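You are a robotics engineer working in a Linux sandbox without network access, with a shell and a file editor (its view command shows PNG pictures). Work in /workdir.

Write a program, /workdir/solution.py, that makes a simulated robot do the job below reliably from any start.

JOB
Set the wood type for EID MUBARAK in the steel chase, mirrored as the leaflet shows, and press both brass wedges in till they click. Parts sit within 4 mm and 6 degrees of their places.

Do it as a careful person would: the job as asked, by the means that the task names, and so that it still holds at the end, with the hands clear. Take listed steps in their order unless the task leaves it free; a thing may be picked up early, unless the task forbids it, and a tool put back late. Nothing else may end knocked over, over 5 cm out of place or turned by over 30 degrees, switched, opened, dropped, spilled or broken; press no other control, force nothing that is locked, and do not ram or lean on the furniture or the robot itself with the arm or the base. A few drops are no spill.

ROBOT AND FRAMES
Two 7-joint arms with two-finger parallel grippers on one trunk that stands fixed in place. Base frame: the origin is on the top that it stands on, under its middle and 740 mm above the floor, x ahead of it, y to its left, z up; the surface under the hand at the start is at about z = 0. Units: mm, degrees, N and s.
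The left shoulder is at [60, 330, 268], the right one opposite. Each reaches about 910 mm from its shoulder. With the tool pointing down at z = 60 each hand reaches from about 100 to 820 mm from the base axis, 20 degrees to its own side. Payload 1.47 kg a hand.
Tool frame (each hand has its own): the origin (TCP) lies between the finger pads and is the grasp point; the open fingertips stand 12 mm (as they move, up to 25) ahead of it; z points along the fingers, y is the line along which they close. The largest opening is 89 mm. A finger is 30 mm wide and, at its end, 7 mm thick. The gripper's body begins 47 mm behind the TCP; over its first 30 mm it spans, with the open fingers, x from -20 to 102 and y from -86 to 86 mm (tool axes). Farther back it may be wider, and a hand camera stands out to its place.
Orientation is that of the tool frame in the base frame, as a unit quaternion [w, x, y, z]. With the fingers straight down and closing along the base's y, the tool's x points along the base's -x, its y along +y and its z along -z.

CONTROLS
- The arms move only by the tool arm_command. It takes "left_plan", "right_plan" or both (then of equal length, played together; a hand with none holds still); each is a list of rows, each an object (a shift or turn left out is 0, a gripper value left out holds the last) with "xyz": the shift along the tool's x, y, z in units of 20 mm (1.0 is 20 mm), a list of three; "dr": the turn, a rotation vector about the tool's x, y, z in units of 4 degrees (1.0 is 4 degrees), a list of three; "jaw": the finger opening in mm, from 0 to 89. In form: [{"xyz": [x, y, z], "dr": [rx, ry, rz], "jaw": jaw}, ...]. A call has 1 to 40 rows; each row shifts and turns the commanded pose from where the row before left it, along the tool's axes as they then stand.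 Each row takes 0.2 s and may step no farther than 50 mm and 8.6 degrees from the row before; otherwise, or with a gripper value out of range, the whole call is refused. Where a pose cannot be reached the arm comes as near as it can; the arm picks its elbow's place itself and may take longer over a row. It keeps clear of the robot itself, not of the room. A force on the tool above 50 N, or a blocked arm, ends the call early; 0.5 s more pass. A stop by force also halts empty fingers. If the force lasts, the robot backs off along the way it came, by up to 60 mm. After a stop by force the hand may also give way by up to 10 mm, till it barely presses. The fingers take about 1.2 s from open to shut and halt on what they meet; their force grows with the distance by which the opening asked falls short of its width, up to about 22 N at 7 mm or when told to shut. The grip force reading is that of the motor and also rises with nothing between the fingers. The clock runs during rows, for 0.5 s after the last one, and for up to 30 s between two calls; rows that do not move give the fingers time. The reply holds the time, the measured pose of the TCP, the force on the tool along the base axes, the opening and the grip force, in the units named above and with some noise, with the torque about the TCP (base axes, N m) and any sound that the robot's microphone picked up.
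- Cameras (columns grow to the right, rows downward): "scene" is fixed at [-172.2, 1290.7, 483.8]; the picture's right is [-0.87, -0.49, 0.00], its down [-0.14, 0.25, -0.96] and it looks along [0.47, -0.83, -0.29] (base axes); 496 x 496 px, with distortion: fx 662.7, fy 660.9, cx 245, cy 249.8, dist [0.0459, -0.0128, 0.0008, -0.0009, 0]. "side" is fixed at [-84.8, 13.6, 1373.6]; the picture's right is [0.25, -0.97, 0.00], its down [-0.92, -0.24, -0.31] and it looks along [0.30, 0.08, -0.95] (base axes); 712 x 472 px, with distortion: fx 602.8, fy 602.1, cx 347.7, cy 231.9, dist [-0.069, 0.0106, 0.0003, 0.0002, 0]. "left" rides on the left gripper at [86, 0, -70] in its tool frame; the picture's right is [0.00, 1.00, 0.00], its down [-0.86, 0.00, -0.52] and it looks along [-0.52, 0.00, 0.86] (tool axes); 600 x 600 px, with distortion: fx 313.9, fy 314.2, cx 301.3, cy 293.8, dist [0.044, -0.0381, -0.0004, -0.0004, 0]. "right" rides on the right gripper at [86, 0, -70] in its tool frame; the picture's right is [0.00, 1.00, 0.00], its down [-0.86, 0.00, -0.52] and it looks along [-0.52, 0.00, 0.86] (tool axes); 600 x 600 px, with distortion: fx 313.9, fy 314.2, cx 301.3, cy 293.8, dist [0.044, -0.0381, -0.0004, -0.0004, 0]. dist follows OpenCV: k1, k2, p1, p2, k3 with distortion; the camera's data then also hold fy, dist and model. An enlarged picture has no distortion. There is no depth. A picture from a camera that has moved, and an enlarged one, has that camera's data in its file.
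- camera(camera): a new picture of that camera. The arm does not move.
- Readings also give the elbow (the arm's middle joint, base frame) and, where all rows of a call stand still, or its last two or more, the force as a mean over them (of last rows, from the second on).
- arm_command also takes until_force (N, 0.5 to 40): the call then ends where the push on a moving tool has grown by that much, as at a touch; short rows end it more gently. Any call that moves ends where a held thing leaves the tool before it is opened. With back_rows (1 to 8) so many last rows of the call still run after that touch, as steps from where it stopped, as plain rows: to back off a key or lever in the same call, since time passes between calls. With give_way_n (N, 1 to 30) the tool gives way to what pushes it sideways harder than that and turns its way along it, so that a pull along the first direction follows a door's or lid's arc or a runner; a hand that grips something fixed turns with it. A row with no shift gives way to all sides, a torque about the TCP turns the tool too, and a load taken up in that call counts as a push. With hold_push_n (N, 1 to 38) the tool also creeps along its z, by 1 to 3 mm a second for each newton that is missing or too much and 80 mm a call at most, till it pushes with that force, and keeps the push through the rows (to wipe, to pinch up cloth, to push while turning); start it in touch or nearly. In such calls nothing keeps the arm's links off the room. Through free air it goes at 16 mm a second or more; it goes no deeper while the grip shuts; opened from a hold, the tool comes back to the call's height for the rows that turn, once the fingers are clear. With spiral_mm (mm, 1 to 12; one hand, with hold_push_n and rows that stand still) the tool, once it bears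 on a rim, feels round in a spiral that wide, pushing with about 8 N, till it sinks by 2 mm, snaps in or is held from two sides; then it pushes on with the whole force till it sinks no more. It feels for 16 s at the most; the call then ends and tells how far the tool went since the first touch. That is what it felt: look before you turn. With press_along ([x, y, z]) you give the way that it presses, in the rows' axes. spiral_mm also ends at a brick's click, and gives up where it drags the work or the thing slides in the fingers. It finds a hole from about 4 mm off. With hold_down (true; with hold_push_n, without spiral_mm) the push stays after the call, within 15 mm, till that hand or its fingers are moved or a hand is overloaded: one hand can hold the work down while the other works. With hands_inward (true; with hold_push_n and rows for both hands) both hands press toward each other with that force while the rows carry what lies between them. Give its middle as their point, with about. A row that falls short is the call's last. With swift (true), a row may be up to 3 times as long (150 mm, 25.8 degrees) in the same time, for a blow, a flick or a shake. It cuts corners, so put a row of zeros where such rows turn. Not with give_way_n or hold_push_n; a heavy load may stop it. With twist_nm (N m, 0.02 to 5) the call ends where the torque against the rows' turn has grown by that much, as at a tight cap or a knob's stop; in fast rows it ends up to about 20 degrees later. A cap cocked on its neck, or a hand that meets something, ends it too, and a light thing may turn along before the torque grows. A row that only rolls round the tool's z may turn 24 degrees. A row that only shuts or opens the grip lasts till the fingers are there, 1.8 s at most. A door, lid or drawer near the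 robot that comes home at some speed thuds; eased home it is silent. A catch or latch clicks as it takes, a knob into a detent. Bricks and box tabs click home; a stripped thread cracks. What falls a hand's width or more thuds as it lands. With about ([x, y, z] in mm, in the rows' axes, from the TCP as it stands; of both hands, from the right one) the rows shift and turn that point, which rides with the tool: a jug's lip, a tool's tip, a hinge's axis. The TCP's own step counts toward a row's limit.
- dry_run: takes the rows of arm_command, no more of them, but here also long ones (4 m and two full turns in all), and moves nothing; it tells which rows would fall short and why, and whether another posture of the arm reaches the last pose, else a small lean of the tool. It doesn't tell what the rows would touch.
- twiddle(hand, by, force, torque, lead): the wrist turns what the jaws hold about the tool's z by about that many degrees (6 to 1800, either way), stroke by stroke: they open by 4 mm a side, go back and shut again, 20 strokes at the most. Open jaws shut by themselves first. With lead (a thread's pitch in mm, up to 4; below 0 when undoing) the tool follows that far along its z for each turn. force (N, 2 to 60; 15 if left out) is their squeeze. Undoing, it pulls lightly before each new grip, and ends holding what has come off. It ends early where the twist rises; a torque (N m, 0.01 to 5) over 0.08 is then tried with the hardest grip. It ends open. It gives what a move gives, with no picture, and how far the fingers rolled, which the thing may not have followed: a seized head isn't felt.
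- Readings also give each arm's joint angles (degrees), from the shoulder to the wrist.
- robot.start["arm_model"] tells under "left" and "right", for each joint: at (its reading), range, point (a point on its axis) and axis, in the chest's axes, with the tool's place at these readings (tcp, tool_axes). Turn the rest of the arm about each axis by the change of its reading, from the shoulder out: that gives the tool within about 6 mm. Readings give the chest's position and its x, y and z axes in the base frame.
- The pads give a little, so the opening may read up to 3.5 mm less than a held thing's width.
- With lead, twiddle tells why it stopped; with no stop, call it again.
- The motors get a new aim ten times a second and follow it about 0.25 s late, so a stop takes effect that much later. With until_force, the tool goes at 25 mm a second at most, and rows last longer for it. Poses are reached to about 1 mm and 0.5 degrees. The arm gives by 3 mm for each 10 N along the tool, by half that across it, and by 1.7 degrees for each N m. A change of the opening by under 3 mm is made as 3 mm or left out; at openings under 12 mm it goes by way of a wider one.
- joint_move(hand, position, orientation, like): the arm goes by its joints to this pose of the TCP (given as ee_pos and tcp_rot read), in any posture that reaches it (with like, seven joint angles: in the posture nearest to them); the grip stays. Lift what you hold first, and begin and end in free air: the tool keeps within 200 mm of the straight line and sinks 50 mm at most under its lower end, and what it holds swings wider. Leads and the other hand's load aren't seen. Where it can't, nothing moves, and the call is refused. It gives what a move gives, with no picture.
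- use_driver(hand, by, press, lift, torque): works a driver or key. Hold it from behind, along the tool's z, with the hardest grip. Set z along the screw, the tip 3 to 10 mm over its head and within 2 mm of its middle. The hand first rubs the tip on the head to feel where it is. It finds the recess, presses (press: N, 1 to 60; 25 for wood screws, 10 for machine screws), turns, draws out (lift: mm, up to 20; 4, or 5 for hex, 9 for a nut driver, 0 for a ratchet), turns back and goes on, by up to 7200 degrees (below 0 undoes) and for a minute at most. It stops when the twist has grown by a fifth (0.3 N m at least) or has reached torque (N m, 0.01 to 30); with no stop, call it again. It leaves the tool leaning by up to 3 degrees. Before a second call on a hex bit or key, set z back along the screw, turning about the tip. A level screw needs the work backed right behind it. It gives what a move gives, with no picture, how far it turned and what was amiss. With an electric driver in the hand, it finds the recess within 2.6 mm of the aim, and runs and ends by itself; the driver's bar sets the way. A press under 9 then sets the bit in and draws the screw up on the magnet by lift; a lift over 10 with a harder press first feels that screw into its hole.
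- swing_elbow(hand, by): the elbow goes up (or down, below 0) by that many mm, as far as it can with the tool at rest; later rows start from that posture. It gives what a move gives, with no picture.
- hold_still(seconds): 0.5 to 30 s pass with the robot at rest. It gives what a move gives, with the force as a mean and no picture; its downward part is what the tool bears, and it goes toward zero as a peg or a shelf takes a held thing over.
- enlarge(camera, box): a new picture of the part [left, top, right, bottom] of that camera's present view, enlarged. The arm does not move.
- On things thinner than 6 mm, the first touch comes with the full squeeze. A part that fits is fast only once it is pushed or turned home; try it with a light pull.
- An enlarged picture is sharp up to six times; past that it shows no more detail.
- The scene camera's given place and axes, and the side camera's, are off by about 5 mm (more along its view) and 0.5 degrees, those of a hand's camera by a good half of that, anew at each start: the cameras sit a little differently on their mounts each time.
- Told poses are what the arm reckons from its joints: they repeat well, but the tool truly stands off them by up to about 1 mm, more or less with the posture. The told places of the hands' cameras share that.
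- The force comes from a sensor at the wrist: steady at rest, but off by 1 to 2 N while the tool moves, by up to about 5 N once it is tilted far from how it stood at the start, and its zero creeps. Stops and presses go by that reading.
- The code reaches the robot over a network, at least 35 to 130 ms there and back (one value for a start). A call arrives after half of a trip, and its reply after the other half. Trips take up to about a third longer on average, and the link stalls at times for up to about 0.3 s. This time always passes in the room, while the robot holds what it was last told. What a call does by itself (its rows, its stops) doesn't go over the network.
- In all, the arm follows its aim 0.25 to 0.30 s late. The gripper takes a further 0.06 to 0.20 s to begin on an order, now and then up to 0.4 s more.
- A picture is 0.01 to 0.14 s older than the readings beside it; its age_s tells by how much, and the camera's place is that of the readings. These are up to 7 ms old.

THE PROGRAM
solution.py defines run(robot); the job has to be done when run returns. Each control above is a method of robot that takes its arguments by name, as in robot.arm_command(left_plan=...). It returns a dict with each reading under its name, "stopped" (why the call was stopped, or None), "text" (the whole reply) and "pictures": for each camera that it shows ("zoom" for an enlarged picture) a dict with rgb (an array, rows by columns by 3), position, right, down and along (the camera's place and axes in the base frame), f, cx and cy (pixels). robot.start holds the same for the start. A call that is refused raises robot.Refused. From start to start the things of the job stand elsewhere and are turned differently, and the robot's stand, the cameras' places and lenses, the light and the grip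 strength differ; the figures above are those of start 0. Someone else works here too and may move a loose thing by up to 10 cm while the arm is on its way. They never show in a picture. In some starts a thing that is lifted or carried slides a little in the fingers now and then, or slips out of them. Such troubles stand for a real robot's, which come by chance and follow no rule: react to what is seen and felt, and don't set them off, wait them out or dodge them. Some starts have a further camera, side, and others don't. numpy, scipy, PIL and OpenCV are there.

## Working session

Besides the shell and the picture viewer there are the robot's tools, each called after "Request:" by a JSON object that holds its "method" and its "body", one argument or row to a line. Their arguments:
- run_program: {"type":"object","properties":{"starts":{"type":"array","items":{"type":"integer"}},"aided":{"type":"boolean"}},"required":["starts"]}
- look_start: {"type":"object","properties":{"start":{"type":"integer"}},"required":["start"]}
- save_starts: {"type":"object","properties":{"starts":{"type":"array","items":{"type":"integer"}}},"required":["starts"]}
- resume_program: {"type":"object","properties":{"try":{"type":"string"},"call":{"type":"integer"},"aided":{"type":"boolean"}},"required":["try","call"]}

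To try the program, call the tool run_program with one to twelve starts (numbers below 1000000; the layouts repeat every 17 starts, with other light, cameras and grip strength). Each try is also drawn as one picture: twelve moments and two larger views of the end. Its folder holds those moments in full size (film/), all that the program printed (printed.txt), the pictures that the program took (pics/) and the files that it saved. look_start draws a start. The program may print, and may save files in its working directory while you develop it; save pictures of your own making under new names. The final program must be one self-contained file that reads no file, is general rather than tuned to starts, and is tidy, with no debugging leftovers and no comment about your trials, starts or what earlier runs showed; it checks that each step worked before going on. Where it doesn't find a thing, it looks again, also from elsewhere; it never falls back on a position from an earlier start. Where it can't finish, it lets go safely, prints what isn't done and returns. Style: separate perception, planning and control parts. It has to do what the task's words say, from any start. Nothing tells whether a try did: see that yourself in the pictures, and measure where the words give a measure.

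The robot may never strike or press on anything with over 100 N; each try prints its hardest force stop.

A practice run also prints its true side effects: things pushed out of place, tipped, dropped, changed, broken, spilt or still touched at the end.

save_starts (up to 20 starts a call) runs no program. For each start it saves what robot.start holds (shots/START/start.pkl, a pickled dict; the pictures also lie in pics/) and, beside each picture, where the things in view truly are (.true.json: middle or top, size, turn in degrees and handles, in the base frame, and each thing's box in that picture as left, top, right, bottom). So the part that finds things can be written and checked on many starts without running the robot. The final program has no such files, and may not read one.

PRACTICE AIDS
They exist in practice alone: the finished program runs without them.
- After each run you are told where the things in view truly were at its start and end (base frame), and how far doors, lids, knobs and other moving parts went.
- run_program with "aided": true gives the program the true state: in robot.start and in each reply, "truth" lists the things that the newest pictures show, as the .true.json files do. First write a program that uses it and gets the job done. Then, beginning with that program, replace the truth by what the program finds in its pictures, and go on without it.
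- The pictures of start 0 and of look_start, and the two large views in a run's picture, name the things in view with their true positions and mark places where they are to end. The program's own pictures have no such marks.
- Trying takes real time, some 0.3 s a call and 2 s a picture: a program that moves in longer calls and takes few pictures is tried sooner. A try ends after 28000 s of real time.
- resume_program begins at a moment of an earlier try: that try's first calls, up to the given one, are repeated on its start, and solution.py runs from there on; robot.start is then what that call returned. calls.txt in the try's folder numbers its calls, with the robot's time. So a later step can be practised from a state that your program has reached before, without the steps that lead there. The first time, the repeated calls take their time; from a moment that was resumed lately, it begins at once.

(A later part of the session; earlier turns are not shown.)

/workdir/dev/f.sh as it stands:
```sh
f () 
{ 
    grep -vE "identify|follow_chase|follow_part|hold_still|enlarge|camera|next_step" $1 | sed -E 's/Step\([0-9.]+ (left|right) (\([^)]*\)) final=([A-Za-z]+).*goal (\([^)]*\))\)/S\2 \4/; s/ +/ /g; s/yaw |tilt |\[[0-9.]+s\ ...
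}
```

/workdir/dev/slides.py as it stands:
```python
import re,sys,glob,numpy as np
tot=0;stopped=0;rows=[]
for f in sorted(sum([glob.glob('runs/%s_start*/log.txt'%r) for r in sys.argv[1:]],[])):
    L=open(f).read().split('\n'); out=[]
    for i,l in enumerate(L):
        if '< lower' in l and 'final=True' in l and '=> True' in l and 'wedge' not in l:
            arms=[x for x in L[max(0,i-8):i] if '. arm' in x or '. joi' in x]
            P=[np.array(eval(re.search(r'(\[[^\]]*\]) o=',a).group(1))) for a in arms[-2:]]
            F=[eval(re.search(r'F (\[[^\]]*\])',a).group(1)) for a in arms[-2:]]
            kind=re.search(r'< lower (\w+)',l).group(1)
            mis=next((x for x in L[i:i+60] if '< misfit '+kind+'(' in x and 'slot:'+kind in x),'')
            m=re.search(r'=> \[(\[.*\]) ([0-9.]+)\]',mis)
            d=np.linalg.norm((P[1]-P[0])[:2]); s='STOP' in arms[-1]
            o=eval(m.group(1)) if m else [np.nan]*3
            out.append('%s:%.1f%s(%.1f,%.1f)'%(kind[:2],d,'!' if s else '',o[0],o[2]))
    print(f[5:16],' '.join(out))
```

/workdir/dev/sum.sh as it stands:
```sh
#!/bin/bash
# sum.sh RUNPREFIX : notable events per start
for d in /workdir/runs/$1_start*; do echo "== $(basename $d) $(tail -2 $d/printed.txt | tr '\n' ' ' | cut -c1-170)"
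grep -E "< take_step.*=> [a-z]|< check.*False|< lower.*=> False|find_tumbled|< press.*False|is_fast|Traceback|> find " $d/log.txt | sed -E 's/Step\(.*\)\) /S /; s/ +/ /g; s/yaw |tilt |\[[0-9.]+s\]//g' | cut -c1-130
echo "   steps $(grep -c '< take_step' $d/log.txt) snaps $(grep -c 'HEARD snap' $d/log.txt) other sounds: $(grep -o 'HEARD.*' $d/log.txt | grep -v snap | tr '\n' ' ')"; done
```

Request:
{"method": "run_program", "body": {
  "starts": [65,67,68,69,70,71,72,73,74,75,76,77]
}}

```text
start 65: the program ran to its end; ended at 655 s after 428 calls; force stops 0; side effects: none; picture: runs/030_start65/film.png
truly, at the start (base frame, mm): steel type chase middle [328.0, 182.0, 8.0], turned -90.0 degrees; crescent type block middle [216.0, 81.0, 12.0], turned -170.0 degrees; letter e type block middle [141.0, 508.0, 12.0], turned 95.0 degrees; letter i type block middle [396.0, -88.0, 20.0], turned 96.0 degrees; letter d type block middle [445.0, 285.0, 12.0], turned 136.0 degrees; star type block middle [531.0, 528.0, 12.0], turned -33.0 degrees; letter m type block middle [135.0, -136.0, 12.0], turned 176.0 degrees; letter u type block middle [193.0, 147.0, 12.0], turned 26.0 degrees; letter b type block middle [240.0, -5.0, 20.0], turned -163.0 degrees; letter a type block middle [305.0, -126.0, 15.0], turned -106.0 degrees; letter r type block middle [350.0, 446.0, 20.0], turned -10.0 degrees; letter a type block middle [321.0, -182.0, 12.0], turned 164.0 degrees; letter k type block middle [153.0, 227.0, 12.0], turned 124.0 degrees; brass wedge middle [534.0, 442.0, 8.0], turned 4.0 degrees; brass wedge middle [444.0, 91.0, 8.0], turned -150.0 degrees; type board middle [345.0, -38.0, 4.0], turned -90.0 degrees
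truly, at the end (base frame, mm): steel type chase middle [328.0, 182.0, 8.0], turned -90.0 degrees; crescent type block middle [356.0, 126.0, 17.0], turned -90.0 degrees; letter e type block middle [356.0, 153.0, 17.0], turned -90.0 degrees; letter i type block middle [356.0, 170.0, 17.0], turned -90.0 degrees; letter d type block middle [356.0, 190.0, 17.0], turned -90.0 degrees; star type block middle [356.0, 219.0, 17.0], turned -90.0 degrees; letter m type block middle [300.0, 90.0, 17.0], turned -90.0 degrees; letter u type block middle [300.0, 122.0, 17.0], turned -90.0 degrees; letter b type block middle [300.0, 148.0, 17.0], turned -90.0 degrees; letter a type block middle [300.0, 175.0, 17.0], turned -90.0 degrees; letter r type block middle [300.0, 202.0, 17.0], turned -90.0 degrees; letter a type block middle [301.0, 230.0, 17.0], turned -90.0 degrees; letter k type block middle [301.0, 259.0, 17.0], turned -90.0 degrees; brass wedge middle [301.0, 283.0, 15.0], turned -90.0 degrees; brass wedge middle [356.0, 244.0, 15.0], turned -90.0 degrees; type board middle [345.0, -38.0, 4.0], turned -90.0 degrees
Done: the type is set and both wedges are pressed home.
sim 655 s, real 1097 s, 428 calls

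start 67: the program ran to its end; ended at 622 s after 434 calls; force stops 0; side effects: none; picture: runs/030_start67/film.png
truly, at the start (base frame, mm): steel type chase middle [367.0, 27.0, 8.0], turned -179.0 degrees; crescent type block middle [455.0, -111.0, 12.0], turned -173.0 degrees; letter e type block middle [549.0, 295.0, 12.0], turned -99.0 degrees; letter i type block middle [94.0, -197.0, 12.0], turned -79.0 degrees; letter d type block middle [486.0, 144.0, 15.0], turned 162.0 degrees; star type block middle [364.0, 296.0, 17.0], turned -179.0 degrees; letter m type block middle [333.0, -119.0, 12.0], turned -113.0 degrees; letter u type block middle [126.0, 149.0, 12.0], turned 45.0 degrees; letter b type block middle [219.0, -329.0, 15.0], turned -159.0 degrees; letter a type block middle [252.0, -118.0, 12.0], turned 105.0 degrees; letter r type block middle [160.0, 224.0, 12.0], turned -3.0 degrees; letter a type block middle [170.0, 41.0, 12.0], turned 115.0 degrees; letter k type block middle [374.0, 229.0, 20.0], turned -87.0 degrees; brass wedge middle [479.0, 249.0, 15.0], turned 0.0 degrees; brass wedge middle [346.0, -298.0, 16.0], turned 28.0 degrees; type board middle [354.0, -246.0, 4.0], turned -84.0 degrees
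truly, at the end (base frame, mm): steel type chase middle [367.0, 27.0, 8.0], turned -179.0 degrees; crescent type block middle [312.0, -2.0, 17.0], turned -179.0 degrees; letter e type block middle [339.0, -2.0, 17.0], turned -179.0 degrees; letter i type block middle [356.0, -1.0, 17.0], turned 1.0 degrees; letter d type block middle [376.0, -1.0, 17.0], turned -179.0 degrees; star type block middle [405.0, 0.0, 17.0], turned -179.0 degrees; letter m type block middle [276.0, 54.0, 17.0], turned -179.0 degrees; letter u type block middle [307.0, 54.0, 17.0], turned -179.0 degrees; letter b type block middle [333.0, 55.0, 17.0], turned -179.0 degrees; letter a type block middle [415.0, 56.0, 17.0], turned -179.0 degrees; letter r type block middle [388.0, 55.0, 17.0], turned -179.0 degrees; letter a type block middle [360.0, 55.0, 17.0], turned -179.0 degrees; letter k type block middle [445.0, 56.0, 17.0], turned -179.0 degrees; brass wedge middle [468.0, 56.0, 15.0], turned -179.0 degrees; brass wedge middle [431.0, 0.0, 15.0], turned 1.0 degrees; type leaflet middle [611.0, -26.0, 133.0], turned -90.0 degrees
Done: the type is set and both wedges are pressed home.
sim 622 s, real 1058 s, 429 calls

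start 68: the program ran to its end; ended at 690 s after 450 calls; force stops 0; side effects: none; picture: runs/030_start68/film.png
truly, at the start (base frame, mm): steel type chase middle [264.0, 226.0, 8.0], turned 4.0 degrees; crescent type block middle [524.0, -71.0, 12.0], turned 82.0 degrees; letter e type block middle [130.0, 420.0, 12.0], turned 151.0 degrees; letter i type block middle [335.0, -202.0, 12.0], turned 22.0 degrees; letter d type block middle [315.0, 347.0, 20.0], turned -38.0 degrees; star type block middle [458.0, 395.0, 20.0], turned 93.0 degrees; letter m type block middle [406.0, -23.0, 20.0], turned -110.0 degrees; letter u type block middle [518.0, 507.0, 12.0], turned -161.0 degrees; letter b type block middle [279.0, 84.0, 12.0], turned 96.0 degrees; letter a type block middle [468.0, 93.0, 12.0], turned 140.0 degrees; letter r type block middle [444.0, 181.0, 12.0], turned -58.0 degrees; letter a type block middle [425.0, -93.0, 20.0], turned 131.0 degrees; letter k type block middle [293.0, 388.0, 20.0], turned -4.0 degrees; brass wedge middle [341.0, 527.0, 8.0], turned 80.0 degrees; brass wedge middle [458.0, 256.0, 8.0], turned 166.0 degrees; type board middle [347.0, -40.0, 4.0], turned -91.0 degrees
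truly, at the end (base frame, mm): steel type chase middle [264.0, 226.0, 8.0], turned 4.0 degrees; crescent type block middle [317.0, 258.0, 17.0], turned 4.0 degrees; letter e type block middle [290.0, 256.0, 17.0], turned 4.0 degrees; letter i type block middle [273.0, 255.0, 17.0], turned 4.0 degrees; letter d type block middle [254.0, 253.0, 17.0], turned 4.0 degrees; star type block middle [224.0, 251.0, 17.0], turned 4.0 degrees; letter m type block middle [357.0, 205.0, 17.0], turned 5.0 degrees; letter u type block middle [325.0, 202.0, 17.0], turned 5.0 degrees; letter b type block middle [299.0, 201.0, 17.0], turned 5.0 degrees; letter a type block middle [272.0, 198.0, 17.0], turned 5.0 degrees; letter r type block middle [245.0, 196.0, 17.0], turned 5.0 degrees; letter a type block middle [217.0, 194.0, 17.0], turned 5.0 degrees; letter k type block middle [188.0, 192.0, 17.0], turned 4.0 degrees; brass wedge middle [165.0, 190.0, 15.0], turned 4.0 degrees; brass wedge middle [199.0, 249.0, 15.0], turned 4.0 degrees; type board middle [354.0, 403.0, 4.0], turned -90.0 degrees
Done: the type is set and both wedges are pressed home.
sim 690 s, real 1155 s, 447 calls

start 69: the program ran to its end; ended at 574 s after 387 calls; force stops 0; side effects: none; picture: runs/030_start69/film.png
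truly, at the start (base frame, mm): steel type chase middle [329.0, 98.0, 8.0], turned -92.0 degrees; crescent type block middle [458.0, -8.0, 12.0], turned 17.0 degrees; letter e type block middle [473.0, 420.0, 16.0], turned 123.0 degrees; letter i type block middle [435.0, 181.0, 12.0], turned 121.0 degrees; letter d type block middle [193.0, 173.0, 12.0], turned -97.0 degrees; star type block middle [116.0, 138.0, 12.0], turned 154.0 degrees; letter m type block middle [338.0, -266.0, 12.0], turned -129.0 degrees; letter u type block middle [396.0, 333.0, 20.0], turned 173.0 degrees; letter b type block middle [527.0, -170.0, 12.0], turned 78.0 degrees; letter a type block middle [244.0, -181.0, 20.0], turned 93.0 degrees; letter r type block middle [262.0, 421.0, 20.0], turned 118.0 degrees; letter a type block middle [455.0, 81.0, 12.0], turned -115.0 degrees; letter k type block middle [201.0, -8.0, 12.0], turned 123.0 degrees; brass wedge middle [434.0, 278.0, 16.0], turned 65.0 degrees; brass wedge middle [492.0, 196.0, 8.0], turned 19.0 degrees; type leaflet middle [619.0, 90.0, 133.0], turned -90.0 degrees
truly, at the end (base frame, mm): steel type chase middle [329.0, 98.0, 8.0], turned -92.0 degrees; crescent type block middle [355.0, 42.0, 17.0], turned -92.0 degrees; letter e type block middle [356.0, 68.0, 17.0], turned -92.0 degrees; letter i type block middle [357.0, 86.0, 17.0], turned -92.0 degrees; letter d type block middle [358.0, 105.0, 17.0], turned -92.0 degrees; star type block middle [359.0, 135.0, 17.0], turned -93.0 degrees; letter m type block middle [298.0, 8.0, 17.0], turned -92.0 degrees; letter u type block middle [299.0, 39.0, 17.0], turned -92.0 degrees; letter b type block middle [300.0, 65.0, 17.0], turned -92.0 degrees; letter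 a type block middle [303.0, 148.0, 17.0], turned -92.0 degrees; letter r type block middle [302.0, 120.0, 17.0], turned -92.0 degrees; letter a type block middle [301.0, 92.0, 17.0], turned -92.0 degrees; letter k type block middle [304.0, 177.0, 17.0], turned -92.0 degrees; brass wedge middle [360.0, 160.0, 15.0], turned -92.0 degrees; brass wedge middle [305.0, 200.0, 15.0], turned -92.0 degrees; type board middle [329.0, -152.0, 4.0], turned -89.0 degrees
Done: the type is set and both wedges are pressed home.
sim 574 s, real 923 s, 387 calls

start 70: the program ran to its end; ended at 743 s after 461 calls; force stops 0; side effects: none; picture: runs/030_start70/film.png
truly, at the start (base frame, mm): steel type chase middle [379.0, -12.0, 8.0], turned -103.0 degrees; crescent type block middle [170.0, -296.0, 12.0], turned -76.0 degrees; letter e type block middle [330.0, 194.0, 20.0], turned -152.0 degrees; letter i type block middle [179.0, -78.0, 12.0], turned -151.0 degrees; letter d type block middle [179.0, 144.0, 12.0], turned -167.0 degrees; star type block middle [513.0, 325.0, 12.0], turned 72.0 degrees; letter m type block middle [222.0, 21.0, 12.0], turned 71.0 degrees; letter u type block middle [148.0, 254.0, 12.0], turned -50.0 degrees; letter b type block middle [241.0, -39.0, 12.0], turned 68.0 degrees; letter a type block middle [495.0, -264.0, 16.0], turned -29.0 degrees; letter r type block middle [565.0, 249.0, 12.0], turned -156.0 degrees; letter a type block middle [126.0, -19.0, 12.0], turned -42.0 degrees; letter k type block middle [463.0, 253.0, 20.0], turned 109.0 degrees; brass wedge middle [227.0, 242.0, 16.0], turned -51.0 degrees; brass wedge middle [273.0, -310.0, 16.0], turned 166.0 degrees; type board middle [345.0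, 218.0, 4.0], turned -90.0 degrees
truly, at the end (base frame, mm): steel type chase middle [379.0, -12.0, 8.0], turned -103.0 degrees; crescent type block middle [394.0, -72.0, 17.0], turned -103.0 degrees; letter e type block middle [400.0, -46.0, 17.0], turned -102.0 degrees; letter i type block middle [404.0, -29.0, 17.0], turned 78.0 degrees; letter d type block middle [408.0, -10.0, 17.0], turned -102.0 degrees; star type block middle [415.0, 19.0, 17.0], turned -103.0 degrees; letter m type block middle [331.0, -94.0, 17.0], turned -103.0 degrees; letter u type block middle [338.0, -64.0, 17.0], turned -103.0 degrees; letter b type block middle [344.0, -38.0, 17.0], turned -103.0 degrees; letter a type block middle [363.0, 42.0, 17.0], turned -103.0 degrees; letter r type block middle [356.0, 15.0, 17.0], turned -103.0 degrees; letter a type block middle [350.0, -12.0, 17.0], turned -103.0 degrees; letter k type block middle [370.0, 70.0, 17.0], turned -103.0 degrees; brass wedge middle [421.0, 43.0, 15.0], turned 77.0 degrees; brass wedge middle [375.0, 93.0, 15.0], turned -103.0 degrees; type board middle [350.0, -253.0, 4.0], turned -87.0 degrees
Done: the type is set and both wedges are pressed home.
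sim 743 s, real 1204 s, 458 calls

start 71: the program ran to its end; ended at 686 s after 486 calls; force stops 0; side effects: none; picture: runs/030_start71/film.png
truly, at the start (base frame, mm): steel type chase middle [330.0, 1.0, 8.0], turned -88.0 degrees; crescent type block middle [185.0, 8.0, 12.0], turned 84.0 degrees; letter e type block middle [429.0, 318.0, 20.0], turned 48.0 degrees; letter i type block middle [468.0, -187.0, 12.0], turned 176.0 degrees; letter d type block middle [150.0, 79.0, 12.0], turned 171.0 degrees; star type block middle [207.0, 133.0, 12.0], turned 124.0 degrees; letter m type block middle [376.0, -372.0, 12.0], turned -25.0 degrees; letter u type block middle [135.0, 266.0, 12.0], turned 58.0 degrees; letter b type block middle [380.0, -293.0, 20.0], turned -42.0 degrees; letter a type block middle [281.0, -199.0, 20.0], turned -38.0 degrees; letter r type block middle [439.0, 89.0, 12.0], turned -173.0 degrees; letter a type block middle [306.0, -292.0, 20.0], turned 84.0 degrees; letter k type block middle [452.0, 262.0, 20.0], turned -167.0 degrees; brass wedge middle [212.0, -62.0, 8.0], turned 21.0 degrees; brass wedge middle [459.0, -53.0, 8.0], turned -93.0 degrees; type leaflet middle [619.0, -10.0, 133.0], turned -90.0 degrees
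truly, at the end (base frame, mm): steel type chase middle [330.0, 1.0, 8.0], turned -88.0 degrees; crescent type block middle [360.0, -54.0, 17.0], turned -88.0 degrees; letter e type block middle [360.0, -27.0, 17.0], turned -88.0 degrees; letter i type block middle [359.0, -10.0, 17.0], turned -88.0 degrees; letter d type block middle [358.0, 10.0, 17.0], turned -88.0 degrees; star type block middle [357.0, 39.0, 17.0], turned -88.0 degrees; letter m type block middle [306.0, -91.0, 17.0], turned -88.0 degrees; letter u type block middle [304.0, -60.0, 17.0], turned -88.0 degrees; letter b type block middle [304.0, -34.0, 17.0], turned -88.0 degrees; letter a type block middle [303.0, -7.0, 17.0], turned -88.0 degrees; letter r type block middle [301.0, 21.0, 17.0], turned -88.0 degrees; letter a type block middle [301.0, 49.0, 17.0], turned -88.0 degrees; letter k type block middle [300.0, 78.0, 17.0], turned -88.0 degrees; brass wedge middle [356.0, 65.0, 15.0], turned -89.0 degrees; brass wedge middle [299.0, 101.0, 15.0], turned -87.0 degrees; type board middle [343.0, 261.0, 4.0], turned -91.0 degrees
Done: the type is set and both wedges are pressed home.
sim 686 s, real 1117 s, 486 calls

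start 72: the program ran to its end; ended at 632 s after 438 calls; force stops 0; side effects: none; picture: runs/030_start72/film.png
truly, at the start (base frame, mm): steel type chase middle [345.0, -10.0, 8.0], turned -90.0 degrees; crescent type block middle [519.0, -300.0, 12.0], turned -26.0 degrees; letter e type block middle [193.0, -7.0, 12.0], turned 90.0 degrees; letter i type block middle [165.0, -98.0, 12.0], turned -52.0 degrees; letter d type block middle [416.0, 315.0, 12.0], turned -48.0 degrees; star type block middle [465.0, 104.0, 12.0], turned 144.0 degrees; letter m type block middle [150.0, -244.0, 12.0], turned 80.0 degrees; letter u type block middle [485.0, 177.0, 17.0], turned 127.0 degrees; letter b type block middle [232.0, -115.0, 12.0], turned -146.0 degrees; letter a type block middle [325.0, -211.0, 20.0], turned 116.0 degrees; letter r type block middle [237.0, 329.0, 12.0], turned 166.0 degrees; letter a type block middle [262.0, -326.0, 16.0], turned -123.0 degrees; letter k type block middle [95.0, 143.0, 12.0], turned 123.0 degrees; brass wedge middle [184.0, 116.0, 8.0], turned 114.0 degrees; brass wedge middle [392.0, -297.0, 16.0], turned -99.0 degrees; type board middle [345.0, -238.0, 4.0], turned -90.0 degrees
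truly, at the end (base frame, mm): steel type chase middle [345.0, -10.0, 8.0], turned -90.0 degrees; crescent type block middle [373.0, -65.0, 17.0], turned -90.0 degrees; letter e type block middle [373.0, -39.0, 17.0], turned -90.0 degrees; letter i type block middle [373.0, -21.0, 17.0], turned 90.0 degrees; letter d type block middle [373.0, -2.0, 17.0], turned -90.0 degrees; star type block middle [373.0, 28.0, 17.0], turned -90.0 degrees; letter m type block middle [317.0, -101.0, 17.0], turned -90.0 degrees; letter u type block middle [317.0, -70.0, 17.0], turned -90.0 degrees; letter b type block middle [317.0, -44.0, 17.0], turned -90.0 degrees; letter a type block middle [317.0, -17.0, 17.0], turned -90.0 degrees; letter r type block middle [317.0, 11.0, 17.0], turned -90.0 degrees; letter a type block middle [317.0, 39.0, 17.0], turned -90.0 degrees; letter k type block middle [317.0, 68.0, 17.0], turned -90.0 degrees; brass wedge middle [373.0, 53.0, 15.0], turned -90.0 degrees; brass wedge middle [317.0, 91.0, 15.0], turned -90.0 degrees; type board middle [345.0, -238.0, 4.0], turned -90.0 degrees
Done: the type is set and both wedges are pressed home.
sim 632 s, real 1018 s, 438 calls

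start 73: the program ran to its end; ended at 556 s after 352 calls; force stops 0; side effects: none; picture: runs/030_start73/film.png
truly, at the start (base frame, mm): steel type chase middle [199.0, 143.0, 8.0], turned -88.0 degrees; crescent type block middle [324.0, -44.0, 20.0], turned 74.0 degrees; letter e type block middle [353.0, 120.0, 12.0], turned 90.0 degrees; letter i type block middle [150.0, -173.0, 12.0], turned -113.0 degrees; letter d type block middle [383.0, 323.0, 20.0], turned 14.0 degrees; star type block middle [375.0, 444.0, 18.0], turned 56.0 degrees; letter m type block middle [139.0, -38.0, 12.0], turned -147.0 degrees; letter u type block middle [84.0, 442.0, 12.0], turned 39.0 degrees; letter b type block middle [377.0, -197.0, 12.0], turned 15.0 degrees; letter a type block middle [397.0, 59.0, 12.0], turned 57.0 degrees; letter r type block middle [318.0, 243.0, 12.0], turned -11.0 degrees; letter a type block middle [193.0, -100.0, 20.0], turned 109.0 degrees; letter k type block middle [365.0, 187.0, 12.0], turned -87.0 degrees; brass wedge middle [303.0, 492.0, 8.0], turned 160.0 degrees; brass wedge middle [328.0, 34.0, 8.0], turned -168.0 degrees; type board middle [295.0, 368.0, 4.0], turned -90.0 degrees
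truly, at the end (base frame, mm): steel type chase middle [199.0, 143.0, 8.0], turned -88.0 degrees; crescent type block middle [229.0, 89.0, 17.0], turned -88.0 degrees; letter e type block middle [228.0, 115.0, 17.0], turned -88.0 degrees; letter i type block middle [228.0, 133.0, 17.0], turned 92.0 degrees; letter d type block middle [227.0, 152.0, 17.0], turned -88.0 degrees; star type block middle [226.0, 182.0, 17.0], turned -88.0 degrees; letter m type block middle [175.0, 50.0, 17.0], turned -88.0 degrees; letter u type block middle [174.0, 81.0, 17.0], turned -88.0 degrees; letter b type block middle [173.0, 107.0, 17.0], turned -88.0 degrees; letter a type block middle [169.0, 190.0, 17.0], turned -88.0 degrees; letter r type block middle [171.0, 162.0, 17.0], turned -88.0 degrees; letter a type block middle [172.0, 135.0, 17.0], turned -88.0 degrees; letter k type block middle [168.0, 219.0, 17.0], turned -88.0 degrees; brass wedge middle [167.0, 243.0, 15.0], turned -88.0 degrees; brass wedge middle [225.0, 207.0, 15.0], turned -88.0 degrees; type board middle [295.0, -88.0, 4.0], turned -90.0 degrees
Done: the type is set and both wedges are pressed home.
sim 556 s, real 910 s, 351 calls

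start 74: the program ran to its end; ended at 541 s after 374 calls; force stops 0; side effects: none; picture: runs/030_start74/film.png
truly, at the start (base frame, mm): steel type chase middle [224.0, 65.0, 8.0], turned 0.0 degrees; crescent type block middle [466.0, 15.0, 12.0], turned 19.0 degrees; letter e type block middle [375.0, 173.0, 12.0], turned 23.0 degrees; letter i type block middle [144.0, -136.0, 12.0], turned -102.0 degrees; letter d type block middle [395.0, 41.0, 12.0], turned 91.0 degrees; star type block middle [421.0, 380.0, 20.0], turned -24.0 degrees; letter m type block middle [298.0, -256.0, 12.0], turned -151.0 degrees; letter u type block middle [318.0, 374.0, 20.0], turned -131.0 degrees; letter b type block middle [323.0, -150.0, 20.0], turned 4.0 degrees; letter a type block middle [393.0, -98.0, 20.0], turned 168.0 degrees; letter r type block middle [219.0, 185.0, 12.0], turned -104.0 degrees; letter a type block middle [180.0, -64.0, 12.0], turned -98.0 degrees; letter k type block middle [190.0, 295.0, 20.0], turned 108.0 degrees; brass wedge middle [271.0, 187.0, 8.0], turned 167.0 degrees; brass wedge middle [408.0, -9.0, 8.0], turned 38.0 degrees; type board middle [345.0, -138.0, 4.0], turned -90.0 degrees
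truly, at the end (base frame, mm): steel type chase middle [224.0, 65.0, 8.0], turned 0.0 degrees; crescent type block middle [279.0, 93.0, 17.0], turned 0.0 degrees; letter e type block middle [253.0, 92.0, 17.0], turned 0.0 degrees; letter i type block middle [235.0, 93.0, 17.0], turned -180.0 degrees; letter d type block middle [216.0, 92.0, 17.0], turned 0.0 degrees; star type block middle [186.0, 93.0, 17.0], turned 0.0 degrees; letter m type block middle [316.0, 37.0, 17.0], turned 0.0 degrees; letter u type block middle [284.0, 37.0, 17.0], turned 0.0 degrees; letter b type block middle [258.0, 37.0, 17.0], turned 0.0 degrees; letter a type block middle [175.0, 37.0, 17.0], turned 0.0 degrees; letter r type block middle [203.0, 36.0, 17.0], turned 0.0 degrees; letter a type block middle [231.0, 37.0, 17.0], turned 0.0 degrees; letter k type block middle [146.0, 37.0, 17.0], turned 0.0 degrees; brass wedge middle [161.0, 92.0, 15.0], turned 0.0 degrees; brass wedge middle [123.0, 36.0, 15.0], turned 0.0 degrees; type board middle [345.0, -138.0, 4.0], turned -90.0 degrees
Done: the type is set and both wedges are pressed home.
sim 541 s, real 885 s, 374 calls

start 75: the program ran to its end; ended at 545 s after 381 calls; force stops 0; side effects: none; picture: runs/030_start75/film.png
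truly, at the start (base frame, mm): steel type chase middle [345.0, -10.0, 8.0], turned -90.0 degrees; crescent type block middle [156.0, -81.0, 12.0], turned -58.0 degrees; letter e type block middle [452.0, 207.0, 20.0], turned 1.0 degrees; letter i type block middle [434.0, -180.0, 20.0], turned 92.0 degrees; letter d type block middle [214.0, 339.0, 12.0], turned -162.0 degrees; star type block middle [234.0, 23.0, 12.0], turned -3.0 degrees; letter m type block middle [228.0, 109.0, 12.0], turned -124.0 degrees; letter u type block middle [240.0, 216.0, 18.0], turned 28.0 degrees; letter b type block middle [148.0, -239.0, 12.0], turned 83.0 degrees; letter a type block middle [473.0, 49.0, 12.0], turned 83.0 degrees; letter r type block middle [467.0, 106.0, 12.0], turned -114.0 degrees; letter a type block middle [419.0, -346.0, 12.0], turned 80.0 degrees; letter k type block middle [483.0, 280.0, 20.0], turned 68.0 degrees; brass wedge middle [164.0, 242.0, 8.0], turned 150.0 degrees; brass wedge middle [230.0, -76.0, 8.0], turned 93.0 degrees; type leaflet middle [619.0, -10.0, 133.0], turned -90.0 degrees
truly, at the end (base frame, mm): steel type chase middle [345.0, -10.0, 8.0], turned -90.0 degrees; crescent type block middle [373.0, -65.0, 17.0], turned -90.0 degrees; letter e type block middle [373.0, -39.0, 17.0], turned -90.0 degrees; letter i type block middle [373.0, -21.0, 17.0], turned -90.0 degrees; letter d type block middle [373.0, -2.0, 17.0], turned -90.0 degrees; star type block middle [373.0, 28.0, 17.0], turned -90.0 degrees; letter m type block middle [317.0, -101.0, 17.0], turned -90.0 degrees; letter u type block middle [317.0, -70.0, 17.0], turned -90.0 degrees; letter b type block middle [317.0, -44.0, 17.0], turned -90.0 degrees;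 letter a type block middle [317.0, -17.0, 17.0], turned -90.0 degrees; letter r type block middle [317.0, 11.0, 17.0], turned -90.0 degrees; letter a type block middle [317.0, 38.0, 17.0], turned -90.0 degrees; letter k type block middle [317.0, 68.0, 17.0], turned -90.0 degrees; brass wedge middle [317.0, 91.0, 15.0], turned 90.0 degrees; brass wedge middle [373.0, 53.0, 15.0], turned -90.0 degrees; type board middle [345.0, -238.0, 4.0], turned -90.0 degrees
Done: the type is set and both wedges are pressed home.
sim 545 s, real 903 s, 381 calls

start 76: the program ran to its end; ended at 552 s after 404 calls; force stops 0; side effects: none; picture: runs/030_start76/film.png
truly, at the start (base frame, mm): steel type chase middle [417.0, 394.0, 8.0], turned 140.0 degrees; crescent type block middle [249.0, 390.0, 12.0], turned -53.0 degrees; letter e type block middle [664.0, 517.0, 20.0], turned -135.0 degrees; letter i type block middle [487.0, 99.0, 12.0], turned 24.0 degrees; letter d type block middle [528.0, 203.0, 12.0], turned 96.0 degrees; star type block middle [731.0, 442.0, 20.0], turned 128.0 degrees; letter m type block middle [399.0, 234.0, 12.0], turned -136.0 degrees; letter u type block middle [583.0, 698.0, 12.0], turned 176.0 degrees; letter b type block middle [301.0, 59.0, 20.0], turned -179.0 degrees; letter a type block middle [634.0, 302.0, 12.0], turned 149.0 degrees; letter r type block middle [472.0, 560.0, 12.0], turned -70.0 degrees; letter a type block middle [312.0, 107.0, 20.0], turned -42.0 degrees; letter k type block middle [815.0, 452.0, 20.0], turned 88.0 degrees; brass wedge middle [755.0, 582.0, 10.0], turned 38.0 degrees; brass wedge middle [554.0, 262.0, 8.0], turned 74.0 degrees; type leaflet middle [713.0, 121.0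, 133.0], turned -135.0 degrees
truly, at the end (base frame, mm): steel type chase middle [417.0, 394.0, 8.0], turned 140.0 degrees; crescent type block middle [357.0, 408.0, 17.0], turned 140.0 degrees; letter e type block middle [377.0, 391.0, 17.0], turned 140.0 degrees; letter i type block middle [391.0, 380.0, 17.0], turned 140.0 degrees; letter d type block middle [406.0, 367.0, 17.0], turned 141.0 degrees; star type block middle [429.0, 349.0, 17.0], turned 141.0 degrees; letter m type block middle [364.0, 474.0, 17.0], turned 140.0 degrees; letter u type block middle [389.0, 454.0, 17.0], turned 140.0 degrees; letter b type block middle [408.0, 438.0, 17.0], turned 140.0 degrees; letter a type block middle [430.0, 421.0, 17.0], turned 140.0 degrees; letter r type block middle [451.0, 403.0, 17.0], turned 140.0 degrees; letter a type block middle [472.0, 385.0, 17.0], turned 140.0 degrees; letter k type block middle [495.0, 366.0, 17.0], turned 140.0 degrees; brass wedge middle [513.0, 352.0, 15.0], turned -40.0 degrees; brass wedge middle [448.0, 333.0, 15.0], turned 141.0 degrees; type board middle [293.0, 157.0, 4.0], turned -148.0 degrees
Done: the type is set and both wedges are pressed home.
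sim 552 s, real 905 s, 404 calls

start 77: the program ran to its end; ended at 560 s after 374 calls; force stops 0; side effects: none; picture: runs/030_start77/film.png
truly, at the start (base frame, mm): steel type chase middle [324.0, 94.0, 8.0], turned -88.0 degrees; crescent type block middle [155.0, 41.0, 12.0], turned -95.0 degrees; letter e type block middle [443.0, 130.0, 12.0], turned 133.0 degrees; letter i type block middle [205.0, 22.0, 12.0], turned 44.0 degrees; letter d type block middle [305.0, 302.0, 20.0], turned -170.0 degrees; star type block middle [383.0, 436.0, 12.0], turned 66.0 degrees; letter m type block middle [458.0, -263.0, 12.0], turned 63.0 degrees; letter u type block middle [164.0, 280.0, 12.0], turned 156.0 degrees; letter b type block middle [113.0, -172.0, 12.0], turned -91.0 degrees; letter a type block middle [272.0, -148.0, 20.0], turned -104.0 degrees; letter r type block middle [204.0, 148.0, 12.0], turned -155.0 degrees; letter a type block middle [136.0, 115.0, 12.0], turned 47.0 degrees; letter k type block middle [187.0, 444.0, 12.0], turned -167.0 degrees; brass wedge middle [489.0, 315.0, 12.0], turned 0.0 degrees; brass wedge middle [274.0, -71.0, 16.0], turned -89.0 degrees; type leaflet middle [617.0, 147.0, 133.0], turned -90.0 degrees
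truly, at the end (base frame, mm): steel type chase middle [324.0, 94.0, 8.0], turned -88.0 degrees; crescent type block middle [354.0, 40.0, 17.0], turned -88.0 degrees; letter e type block middle [353.0, 66.0, 17.0], turned -88.0 degrees; letter i type block middle [353.0, 84.0, 17.0], turned -88.0 degrees; letter d type block middle [351.0, 103.0, 17.0], turned -88.0 degrees; star type block middle [351.0, 133.0, 17.0], turned -88.0 degrees; letter m type block middle [300.0, 1.0, 17.0], turned -88.0 degrees; letter u type block middle [299.0, 32.0, 17.0], turned -88.0 degrees; letter b type block middle [298.0, 58.0, 17.0], turned -88.0 degrees; letter a type block middle [294.0, 141.0, 17.0], turned -88.0 degrees; letter r type block middle [295.0, 113.0, 17.0], turned -88.0 degrees; letter a type block middle [296.0, 86.0, 17.0], turned -88.0 degrees; letter k type block middle [293.0, 170.0, 17.0], turned -88.0 degrees; brass wedge middle [349.0, 158.0, 15.0], turned -88.0 degrees; brass wedge middle [292.0, 193.0, 15.0], turned -88.0 degrees; type board middle [309.0, -122.0, 4.0], turned -90.0 degrees
Done: the type is set and both wedges are pressed home.
sim 560 s, real 923 s, 374 calls
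```

```bash
cd /workdir; dev/sum.sh 030 | grep -v "> find fn$"; python3 dev/slides.py 029 030 | grep -oE "^[0-9a-z_]+|[A-Za-z]+:[0-9.]+!\([^)]*\)" | tr '\n' ' ' | sed 's/ 0\([23][0-9]_\)/\n0\1/g'
```

```text
== 030_start65 Done: the type is set and both wedges are pressed home. sim 655 s, real 1097 s, 428 calls 
 231 350.4 < take_step U(227.4 141.2 60.9 -11.0 0.3) S => lost  
   steps 19 snaps 2 other sounds: 
== 030_start67 Done: the type is set and both wedges are pressed home. sim 622 s, real 1058 s, 429 calls 
 380 540.6 < take_step wedge(143.9 -129.1 56.3 -108.8 89.6) S => lost  
   steps 20 snaps 2 other sounds: 
== 030_start68 Done: the type is set and both wedges are pressed home. sim 690 s, real 1155 s, 447 calls 
 138 205.2 < take_step star(457.8 395.0 19.8 93.0 0.0) S => elsewhere  
 313 487.5 < take_step R(443.7 180.1 61.1 -57.6 0.1) S => lost  
 343 524.9 < take_step A(424.4 -93.2 60.4 130.8 0.0) S => lost  
   steps 21 snaps 2 other sounds: 
== 030_start69 Done: the type is set and both wedges are pressed home. sim 574 s, real 923 s, 387 calls 
 41 54.6 < take_step crescent(457.1 -8.9 11.5 17.4 0.0) S => missed  
 44 56.7 < take_step crescent(457.1 -8.9 11.5 17.4 0.0) S => elsewhere  
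   steps 19 snaps 2 other sounds: 
== 030_start70 Done: the type is set and both wedges are pressed home. sim 743 s, real 1204 s, 458 calls 
 42 64.4 < take_step crescent(171.0 -296.2 11.5 -76.3 0.0) S => unreachable  
 46 87.5 < take_step crescent(171.0 -296.2 11.5 -76.3 0.0) S => unreachable  
 51 111.2 < take_step crescent(169.5 -296.7 11.5 -75.2 0.0) S => unreachable  
 203 386.1 < take_step wedge(176.5 -112.5 56.3 18.7 90.6) S => lost  
 217 405.0 < lower wedge(176.1 -111.6 54.4 -16.6 0.4) S (200.4 -119.1 28.6 163.7 117.7) => False  
 221 408.6 < take_step wedge(176.1 -111.6 54.4 -16.6 0.4) S => lost  
 386 639.1 < take_step K(405.3 144.7 59.7 -162.4 0.2) S => lost  
   steps 24 snaps 2 other sounds: 
== 030_start71 Done: the type is set and both wedges are pressed home. sim 686 s, real 1117 s, 486 calls 
 358 509.0 > find fn None
   steps 23 snaps 2 other sounds: 
== 030_start72 Done: the type is set and both wedges are pressed home. sim 632 s, real 1018 s, 438 calls 
 40 51.1 < take_step crescent(519.8 -299.8 11.5 -26.3 0.0) S => missed  
 56 68.5 < take_step crescent(452.7 -244.0 60.1 -50.4 0.3) S => lost  
 233 332.2 < take_step U(450.8 120.4 64.5 158.9 11.6) S => lost  
 236 335.1 < find_tumbled pic U [450.8, 120.4, 64.5] 108 => None  
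 239 343.1 < find_tumbled pic U [450.8, 120.4, 64.5] 108 => None  
   steps 20 snaps 2 other sounds: 
== 030_start73 Done: the type is set and both wedges are pressed home. sim 556 s, real 910 s, 351 calls 
   steps 16 snaps 2 other sounds: 
== 030_start74 Done: the type is set and both wedges are pressed home. sim 541 s, real 885 s, 374 calls 
   steps 18 snaps 2 other sounds: 
== 030_start75 Done: the type is set and both wedges are pressed home. sim 545 s, real 903 s, 381 calls 
 218 303.9 < take_step U(240.3 216.4 17.6 28.0 20.4) S => elsewhere  
 218 303.9 < take_step U(240.3 216.4 17.6 28.0 20.4) S => unreachable  
 218 303.9 < take_step U(240.3 216.4 17.6 28.0 20.4) S => unreachable  
   steps 20 snaps 2 other sounds: 
== 030_start76 Done: the type is set and both wedges are pressed home. sim 552 s, real 905 s, 404 calls 
 284 386.9 < take_step A(358.6 185.1 60.5 9.2 0.2) S => lost  
   steps 20 snaps 2 other sounds: 
== 030_start77 Done: the type is set and both wedges are pressed home. sim 560 s, real 923 s, 374 calls 
   steps 17 snaps 2 other sounds: 
029_start52 cr:0.2!(-0.8,-0.7)
029_start56 A:2.3!(-0.5,0.3)
029_start57 cr:2.5!(-0.5,0.2)
029_start58 M:2.8!(0.4,0.4)
029_start59
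029_start60 B:1.4!(-2.0,0.5)
029_start61
029_start62 E:2.9!(1.3,0.1) B:0.9!(-2.4,0.5)
029_start63
029_start64 cr:2.7!(0.0,0.2) I:0.2!(-4.3,0.2) B:3.3!(1.1,0.6)
029_start65 cr:2.5!(-0.9,-1.8)
029_start66 cr:1.8!(-1.3,-0.3)
030_start65 cr:2.6!(-0.9,-1.6)
030_start67
030_start68 cr:1.8!(-0.2,0.2) E:1.3!(0.3,-0.3) U:2.0!(0.1,0.3)
030_start69
030_start70
030_start71 E:2.0!(-2.4,0.6) A:0.4!(0.9,0.8)
030_start72
030_start73 A:2.9!(0.2,0.3)
030_start74 cr:1.8!(0.2,0.3) E:2.2!(0.3,0.6) D:1.9!(-2.6,0.4)
030_start75 E:0.2!(-4.6,0.5) M:3.2!(0.3,0.2)
030_start76
030_start77 E:2.7!(1.0,-0.0) U:2.1!(0.4,-0.6) 
```

```bash
cd /workdir; source dev/f.sh; f runs/030_start70/log.txt 36 62 175 | grep -v misfit; echo; f runs/030_start69/log.txt 36 45 175| grep -v misfit; echo; grep -E "> take_step|> find|> look_round|> study|> check" runs/030_start71/log.txt | sed -E 's/ +/ /g; s/yaw |tilt //g; s/g=.*goal//' | cut -c1-150
```

```text
 36 41.4 < search arr(160, 230) fn 370 list7 => False  
 36 41.4 > find fn
 36 41.4 < find fn => True  
 36 41.4 < survey   
 36 41.4 > fill slot:crescent
 36 41.4 > take_step crescent(171.0 -296.2 11.5 -76.3 0.0) S(1, 45, 1) (394.2 -73.6 17.1 -102.8 0.0)
 37 59.1 . joi right n=0 [274.4, -387.3, 130.9] o=88.9 F [-0.3, 0.5, 0.2] q [43, 38, -76, 128, 29, 108, -72] 
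 37 59.1 REFUSED joint_move it found no way there; nothing moved
 39 63.2 . arm right n=17 [188.6, -363.4, 92.4] o=88.9 F [0.1, 0.0, 0.2] q [58, 62, -102, 159, 50, 110, -26] 
 39 63.2 < travel right [53.3, 81.6, -99.3, 157.7, 54.2, 124.6, -35.0] (187.5 -363.8 91.0 -76.3 135.0) => True  
 42 64.4 . dry right hand would fall short: row 1, 2, 3 (row 1: the arm would meet the robot's body; short by 24.0 mm and 0.0 degrees; no clear posture reaches the last pose f
 42 64.4 < pick crescent(171.0 -296.2 11.5 -76.3 0.0) S(1, 45, 1) (394.2 -73.6 17.1 -102.8 0.0) => unreachable  
 42 64.4 < take_step crescent(171.0 -296.2 11.5 -76.3 0.0) S(1, 45, 1) (394.2 -73.6 17.1 -102.8 0.0) => unreachable  
 42 64.4 > take_step crescent(171.0 -296.2 11.5 -76.3 0.0) S(1, 45, 0) (394.2 -73.6 17.1 -102.8 0.0)
 42 64.4 REFUSED joint_move it found no way there; nothing moved
 43 64.4 . dry right hand would fall short: row 1, 2, 3, 4, 5, 6, 7, 8, 9, 10 (row 1: the arm would meet the robot's body; short by 29.0 mm and 7.0 degrees; another posture of
 44 84.0 . joi right n=0 [424.0, -454.9, 38.9] o=88.9 F [-0.3, 0.1, 0.3] q [51, 37, -59, 128, 8, 55, -50] 
 45 87.5 . joi right n=0 [432.2, -388.8, 164.6] o=88.9 F [0.2, 0.3, 0.3] q [26, -21, -59, 152, -129, -14, -39] 
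 45 87.5 REFUSED joint_move it found no way there; nothing moved
 46 87.5 . dry right hand would fall short: row 15 (row 15: the arm would meet the robot's body; short by 4.0 mm and 2.0 degrees; no clear posture reaches the last pose from h
 46 87.5 < travel right [-15.6, 26.1, -41.3, 146.1, -149.2, -64.8, -10.9] (187.5 -363.8 91.0 103.7 135.0) => False  
 46 87.5 < pick crescent(171.0 -296.2 11.5 -76.3 0.0) S(1, 45, 0) (394.2 -73.6 17.1 -102.8 0.0) => unreachable  
 46 87.5 < take_step crescent(171.0 -296.2 11.5 -76.3 0.0) S(1, 45, 0) (394.2 -73.6 17.1 -102.8 0.0) => unreachable  
 46 87.5 > take_step crescent(171.0 -296.2 11.5 -76.3 0.0) S(1, 315, 1) (394.2 -73.6 17.1 -102.8 0.0)
 47 108.2 . joi right n=0 [248.8, -195.6, 46.4] o=88.9 F [-0.1, 0.6, 0.4] q [82, 14, -64, 147, -146, -37, -49] 
 48 110.1 . joi right n=0 [156.3, -235.2, 90.9] o=88.9 F [0.0, 0.8, 0.1] q [140, 49, -73, 143, -161, -60, -61] 
 48 110.1 < travel right [140.5, 51.2, -74.4, 143.3, -159.5, -60.2, -63.2] (156.2 -235.4 91.0 -76.3 135.0) => True  
 51 111.2 . dry right hand would fall short: row 1, 2, 3 (row 1: the arm would meet the robot's body; short by 17.0 mm and 1.0 degrees; no clear posture reaches the last pose 
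 51 111.2 < pick crescent(169.5 -296.7 11.5 -75.2 0.0) S(1, 315, 1) (394.2 -73.6 17.1 -102.8 0.0) => unreachable  
 51 111.2 < take_step crescent(169.5 -296.7 11.5 -75.2 0.0) S(1, 315, 1) (394.2 -73.6 17.1 -102.8 0.0) => unreachable  
 51 111.2 > take_step crescent(169.5 -296.7 11.5 -75.2 0.0) S(0, 330, 0) (128.0 -160.0 11.5 -120.2 0.0)
 52 138.4 . joi right n=0 [459.1, -166.4, 137.1] o=88.9 F [0.3, 0.4, -0.4] q [65, 28, -70, 124, -115, -54, -52] 
 53 140.0 . joi right n=0 [401.9, -574.4, 122.2] o=88.9 F [0.5, -0.3, -0.1] q [45, -12, -104, 148, -101, -14, -66] 
 54 143.9 . joi right n=0 [121.3, -675.0, 325.6] o=88.9 F [0.1, 0.1, 0.1] q [-82, -25, 2, 125, 1, 80, -62] 
 54 143.9 < travel right [-80.0, -25.0, 0.0, 125.0, 0.0, 80.0, -60.7] => True  
 55 146.5 . joi left n=0 [513.9, 335.7, 300.5] o=88.9 F [-0.2, 0.0, 0.3] q [-10, -3, 3, 108, 14, 78, -26] 
 56 149.2 . joi left n=0 [217.1, -284.7, 96.2] o=88.9 F [0.0, -0.3, 0.3] q [73, 45, -10, 77, 39, 70, 62] 
 56 149.2 < travel left [74.4, 44.6, -12.4, 77.5, 41.0, 70.3, 61.5] (217.2 -284.2 96.9 14.8 150.0) => True  
 60 152.2 . arm left n=1 jaw=44.0 [217.1, -283.8, 96.8] o=43.6 F [0.1, -0.1, -0.1] q [73, 44, -10, 78, 39, 70, 62] 
 61 155.6 . arm left n=3 [183.8, -293.1, 34.0] o=43.6 F [0.0, -0.1, 0.0] q [74, 50, -7, 78, 40, 64, 60] 
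 62 157.1 . arm left n=1 jaw=21.0 [184.1, -293.1, 34.2] o=30.8 F [-0.2, -0.1, 0.4] q [74, 50, -7, 78, 40, 64, 60] 

 39 49.6 . arm left n=1 jaw=47.0 [459.3, -6.0, 109.9] o=46.5 F [0.1, -0.5, -0.3] q [86, 27, -51, 113, 26, 52, 39] 
 40 53.4 . arm left n=3 [457.6, -9.8, 44.4] o=46.5 F [0.1, 0.1, 1.5] q [81, 34, -43, 115, 33, 44, 35]  in row 3 (left hand): the force on the tool changed by as much as was as
 41 54.6 . arm left n=3 [456.9, -8.1, 116.0] o=46.5 F [0.1, -0.3, -0.4] q [85, 25, -49, 113, 24, 52, 41] 
 41 54.6 < pick crescent(457.1 -8.9 11.5 17.4 0.0) S(1, 0, 1) (355.8 41.8 15.8 -92.2 0.1) => missed  
 41 54.6 < take_step crescent(457.1 -8.9 11.5 17.4 0.0) S(1, 0, 1) (355.8 41.8 15.8 -92.2 0.1) => missed  
 41 54.6 > take_step crescent(457.1 -8.9 11.5 17.4 0.0) S(1, 0, 1) (355.8 41.8 15.8 -92.2 0.1)
 42 55.5 . arm left n=1 [456.9, -8.5, 109.4] o=46.5 F [0.4, -0.6, -0.2] q [85, 26, -48, 114, 25, 51, 40] 
 44 56.7 < forget crescent(457.1 -8.9 11.5 17.4 0.0)   
 44 56.7 < pick crescent(457.1 -8.9 11.5 17.4 0.0) S(1, 0, 1) (355.8 41.8 15.8 -92.2 0.1) => elsewhere  
 44 56.7 < take_step crescent(457.1 -8.9 11.5 17.4 0.0) S(1, 0, 1) (355.8 41.8 15.8 -92.2 0.1) => elsewhere  
 44 56.7 > take_step crescent(488.2 -11.5 11.5 17.0 0.0) S(1, 345, 1) (355.8 41.8 15.8 -92.2 0.1)
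 45 59.1 . arm left n=2 [466.2, -18.1, 108.8] o=46.5 F [0.0, -0.6, -0.2] q [98, 29, -57, 119, 17, 38, 51] 

 39 41.7 > find fn
 39 41.7 > take_step crescent(184.8 7.6 11.5 84.3 0.0) Step(7.5 right (1, 0, 1) final=True  (356.7 -51.4 14.1 -88.4 0.6))
 57 72.1 > take_step E(430.1 318.6 19.6 48.5 0.0) Step(11.4 left (1, 15, 1) final=True  (359.2 -26.0 15.9 -88.5 0.4))
 77 104.6 > take_step E(360.6 -23.5 17.6 -87.4 0.6) Step(1.9 left (1, 0, 1) final=True  (360.2 -25.9 17.0 -87.5 0.6))
 95 127.2 > take_step I(471.3 -188.3 11.5 176.6 0.0) Step(7.0 left (1, 0, 1) final=True  (359.3 -8.4 17.1 -87.5 0.5))
 115 155.6 > take_step D(149.3 78.5 11.6 172.0 0.0) Step(10.9 left (1, 345, 0) final=True  (358.7 11.4 16.7 -87.5 0.4))
 133 180.8 > take_step star(204.7 133.7 11.5 124.9 0.0) Step(10.5 left (1, 345, 0) final=True  (356.1 41.0 17.0 -87.6 0.3))
 151 208.0 > check list5
 157 214.6 > take_step star(355.7 42.9 16.2 -87.6 0.0) Step(8.9 left (1, 15, 0) final=False  (176.0 80.0 11.5 -87.6 0.0))
 174 238.2 > take_step wedge(458.5 -51.0 7.5 -174.8 90.0) Step(18.4 left (1, 60, 0) final=False  (464.0 -48.0 10.5 -131.9 0.0))
 191 262.5 > take_step wedge(464.6 -49.1 10.2 -131.8 0.2) Step(3.3 left (1, 0, 0) final=True  (355.2 65.0 16.1 -87.3 0.1))
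 208 283.0 > take_step wedge(355.7 65.4 18.3 -87.0 0.5) Step(3.8 left (0, 0, 0) final=False  (144.0 -128.0 10.5 -87.0 0.0))
 225 306.8 > take_step star(176.0 79.3 11.5 -87.5 0.1) Step(6.4 left (1, 15, 1) final=True  (357.2 41.6 16.6 -87.4 0.1))
 243 330.1 > check list5
 246 333.3 > take_step wedge(211.6 -60.1 7.3 27.6 90.0) Step(18.1 left (1, 60, 0) final=False  (192.0 -48.0 10.5 -18.2 0.0))
 263 357.2 > take_step wedge(193.7 -48.6 10.3 -17.9 1.6) Step(9.6 left (1, 15, 1) final=True  (357.0 66.4 14.5 -87.6 0.5))
 285 393.3 > take_step M(377.4 -371.0 11.6 -25.2 0.0) Step(11.0 left (1, 345, 1) final=True  (307.6 -91.9 17.1 -87.6 0.4))
 303 419.2 > take_step U(132.1 268.4 11.5 57.7 0.0) Step(12.5 right (0, 30, 1) final=False  (176.0 112.0 11.5 102.7 0.0))
 322 457.1 > take_step U(178.0 112.6 12.1 102.3 0.1) Step(7.9 right (1, 0, 1) final=True  (304.8 -57.8 16.6 -87.5 0.1))
 340 483.4 > take_step B(378.3 -292.2 19.5 -42.4 0.0) Step(8.2 right (1, 0, 1) final=True  (303.8 -32.4 15.4 -88.5 0.3))
 358 509.0 > find_parts A
 358 509.0 > find fn None
 362 512.6 > take_step A(280.3 -198.7 19.5 -38.2 0.0) Step(11.3 left (1, 0, 1) final=True  (303.8 -5.4 15.4 -88.5 0.2))
 383 545.1 > take_step R(440.5 91.5 11.6 -172.2 0.0) Step(6.8 left (1, 0, 0) final=True  (302.6 22.3 17.0 -87.5 0.5))
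 401 570.3 > take_step A(308.3 -290.7 19.6 84.0 0.0) Step(8.7 left (1, 0, 1) final=True  (300.5 49.9 17.2 -87.5 0.5))
 420 599.4 > take_step A(301.9 52.3 17.3 -87.3 0.1) Step(3.9 left (1, 0, 1) final=True  (302.0 49.7 17.0 -87.4 0.4))
 437 619.9 > take_step K(451.6 262.3 19.5 -166.1 0.0) Step(7.1 left (1, 0, 0) final=True  (300.4 79.5 16.5 -87.4 0.4))
 455 643.8 > check list7
 458 647.3 > take_step wedge(145.3 -128.8 10.9 -86.1 1.3) Step(7.1 left (1, 0, 1) final=True  (298.0 102.3 15.5 -87.5 0.4))
 480 680.2 > check list14
```

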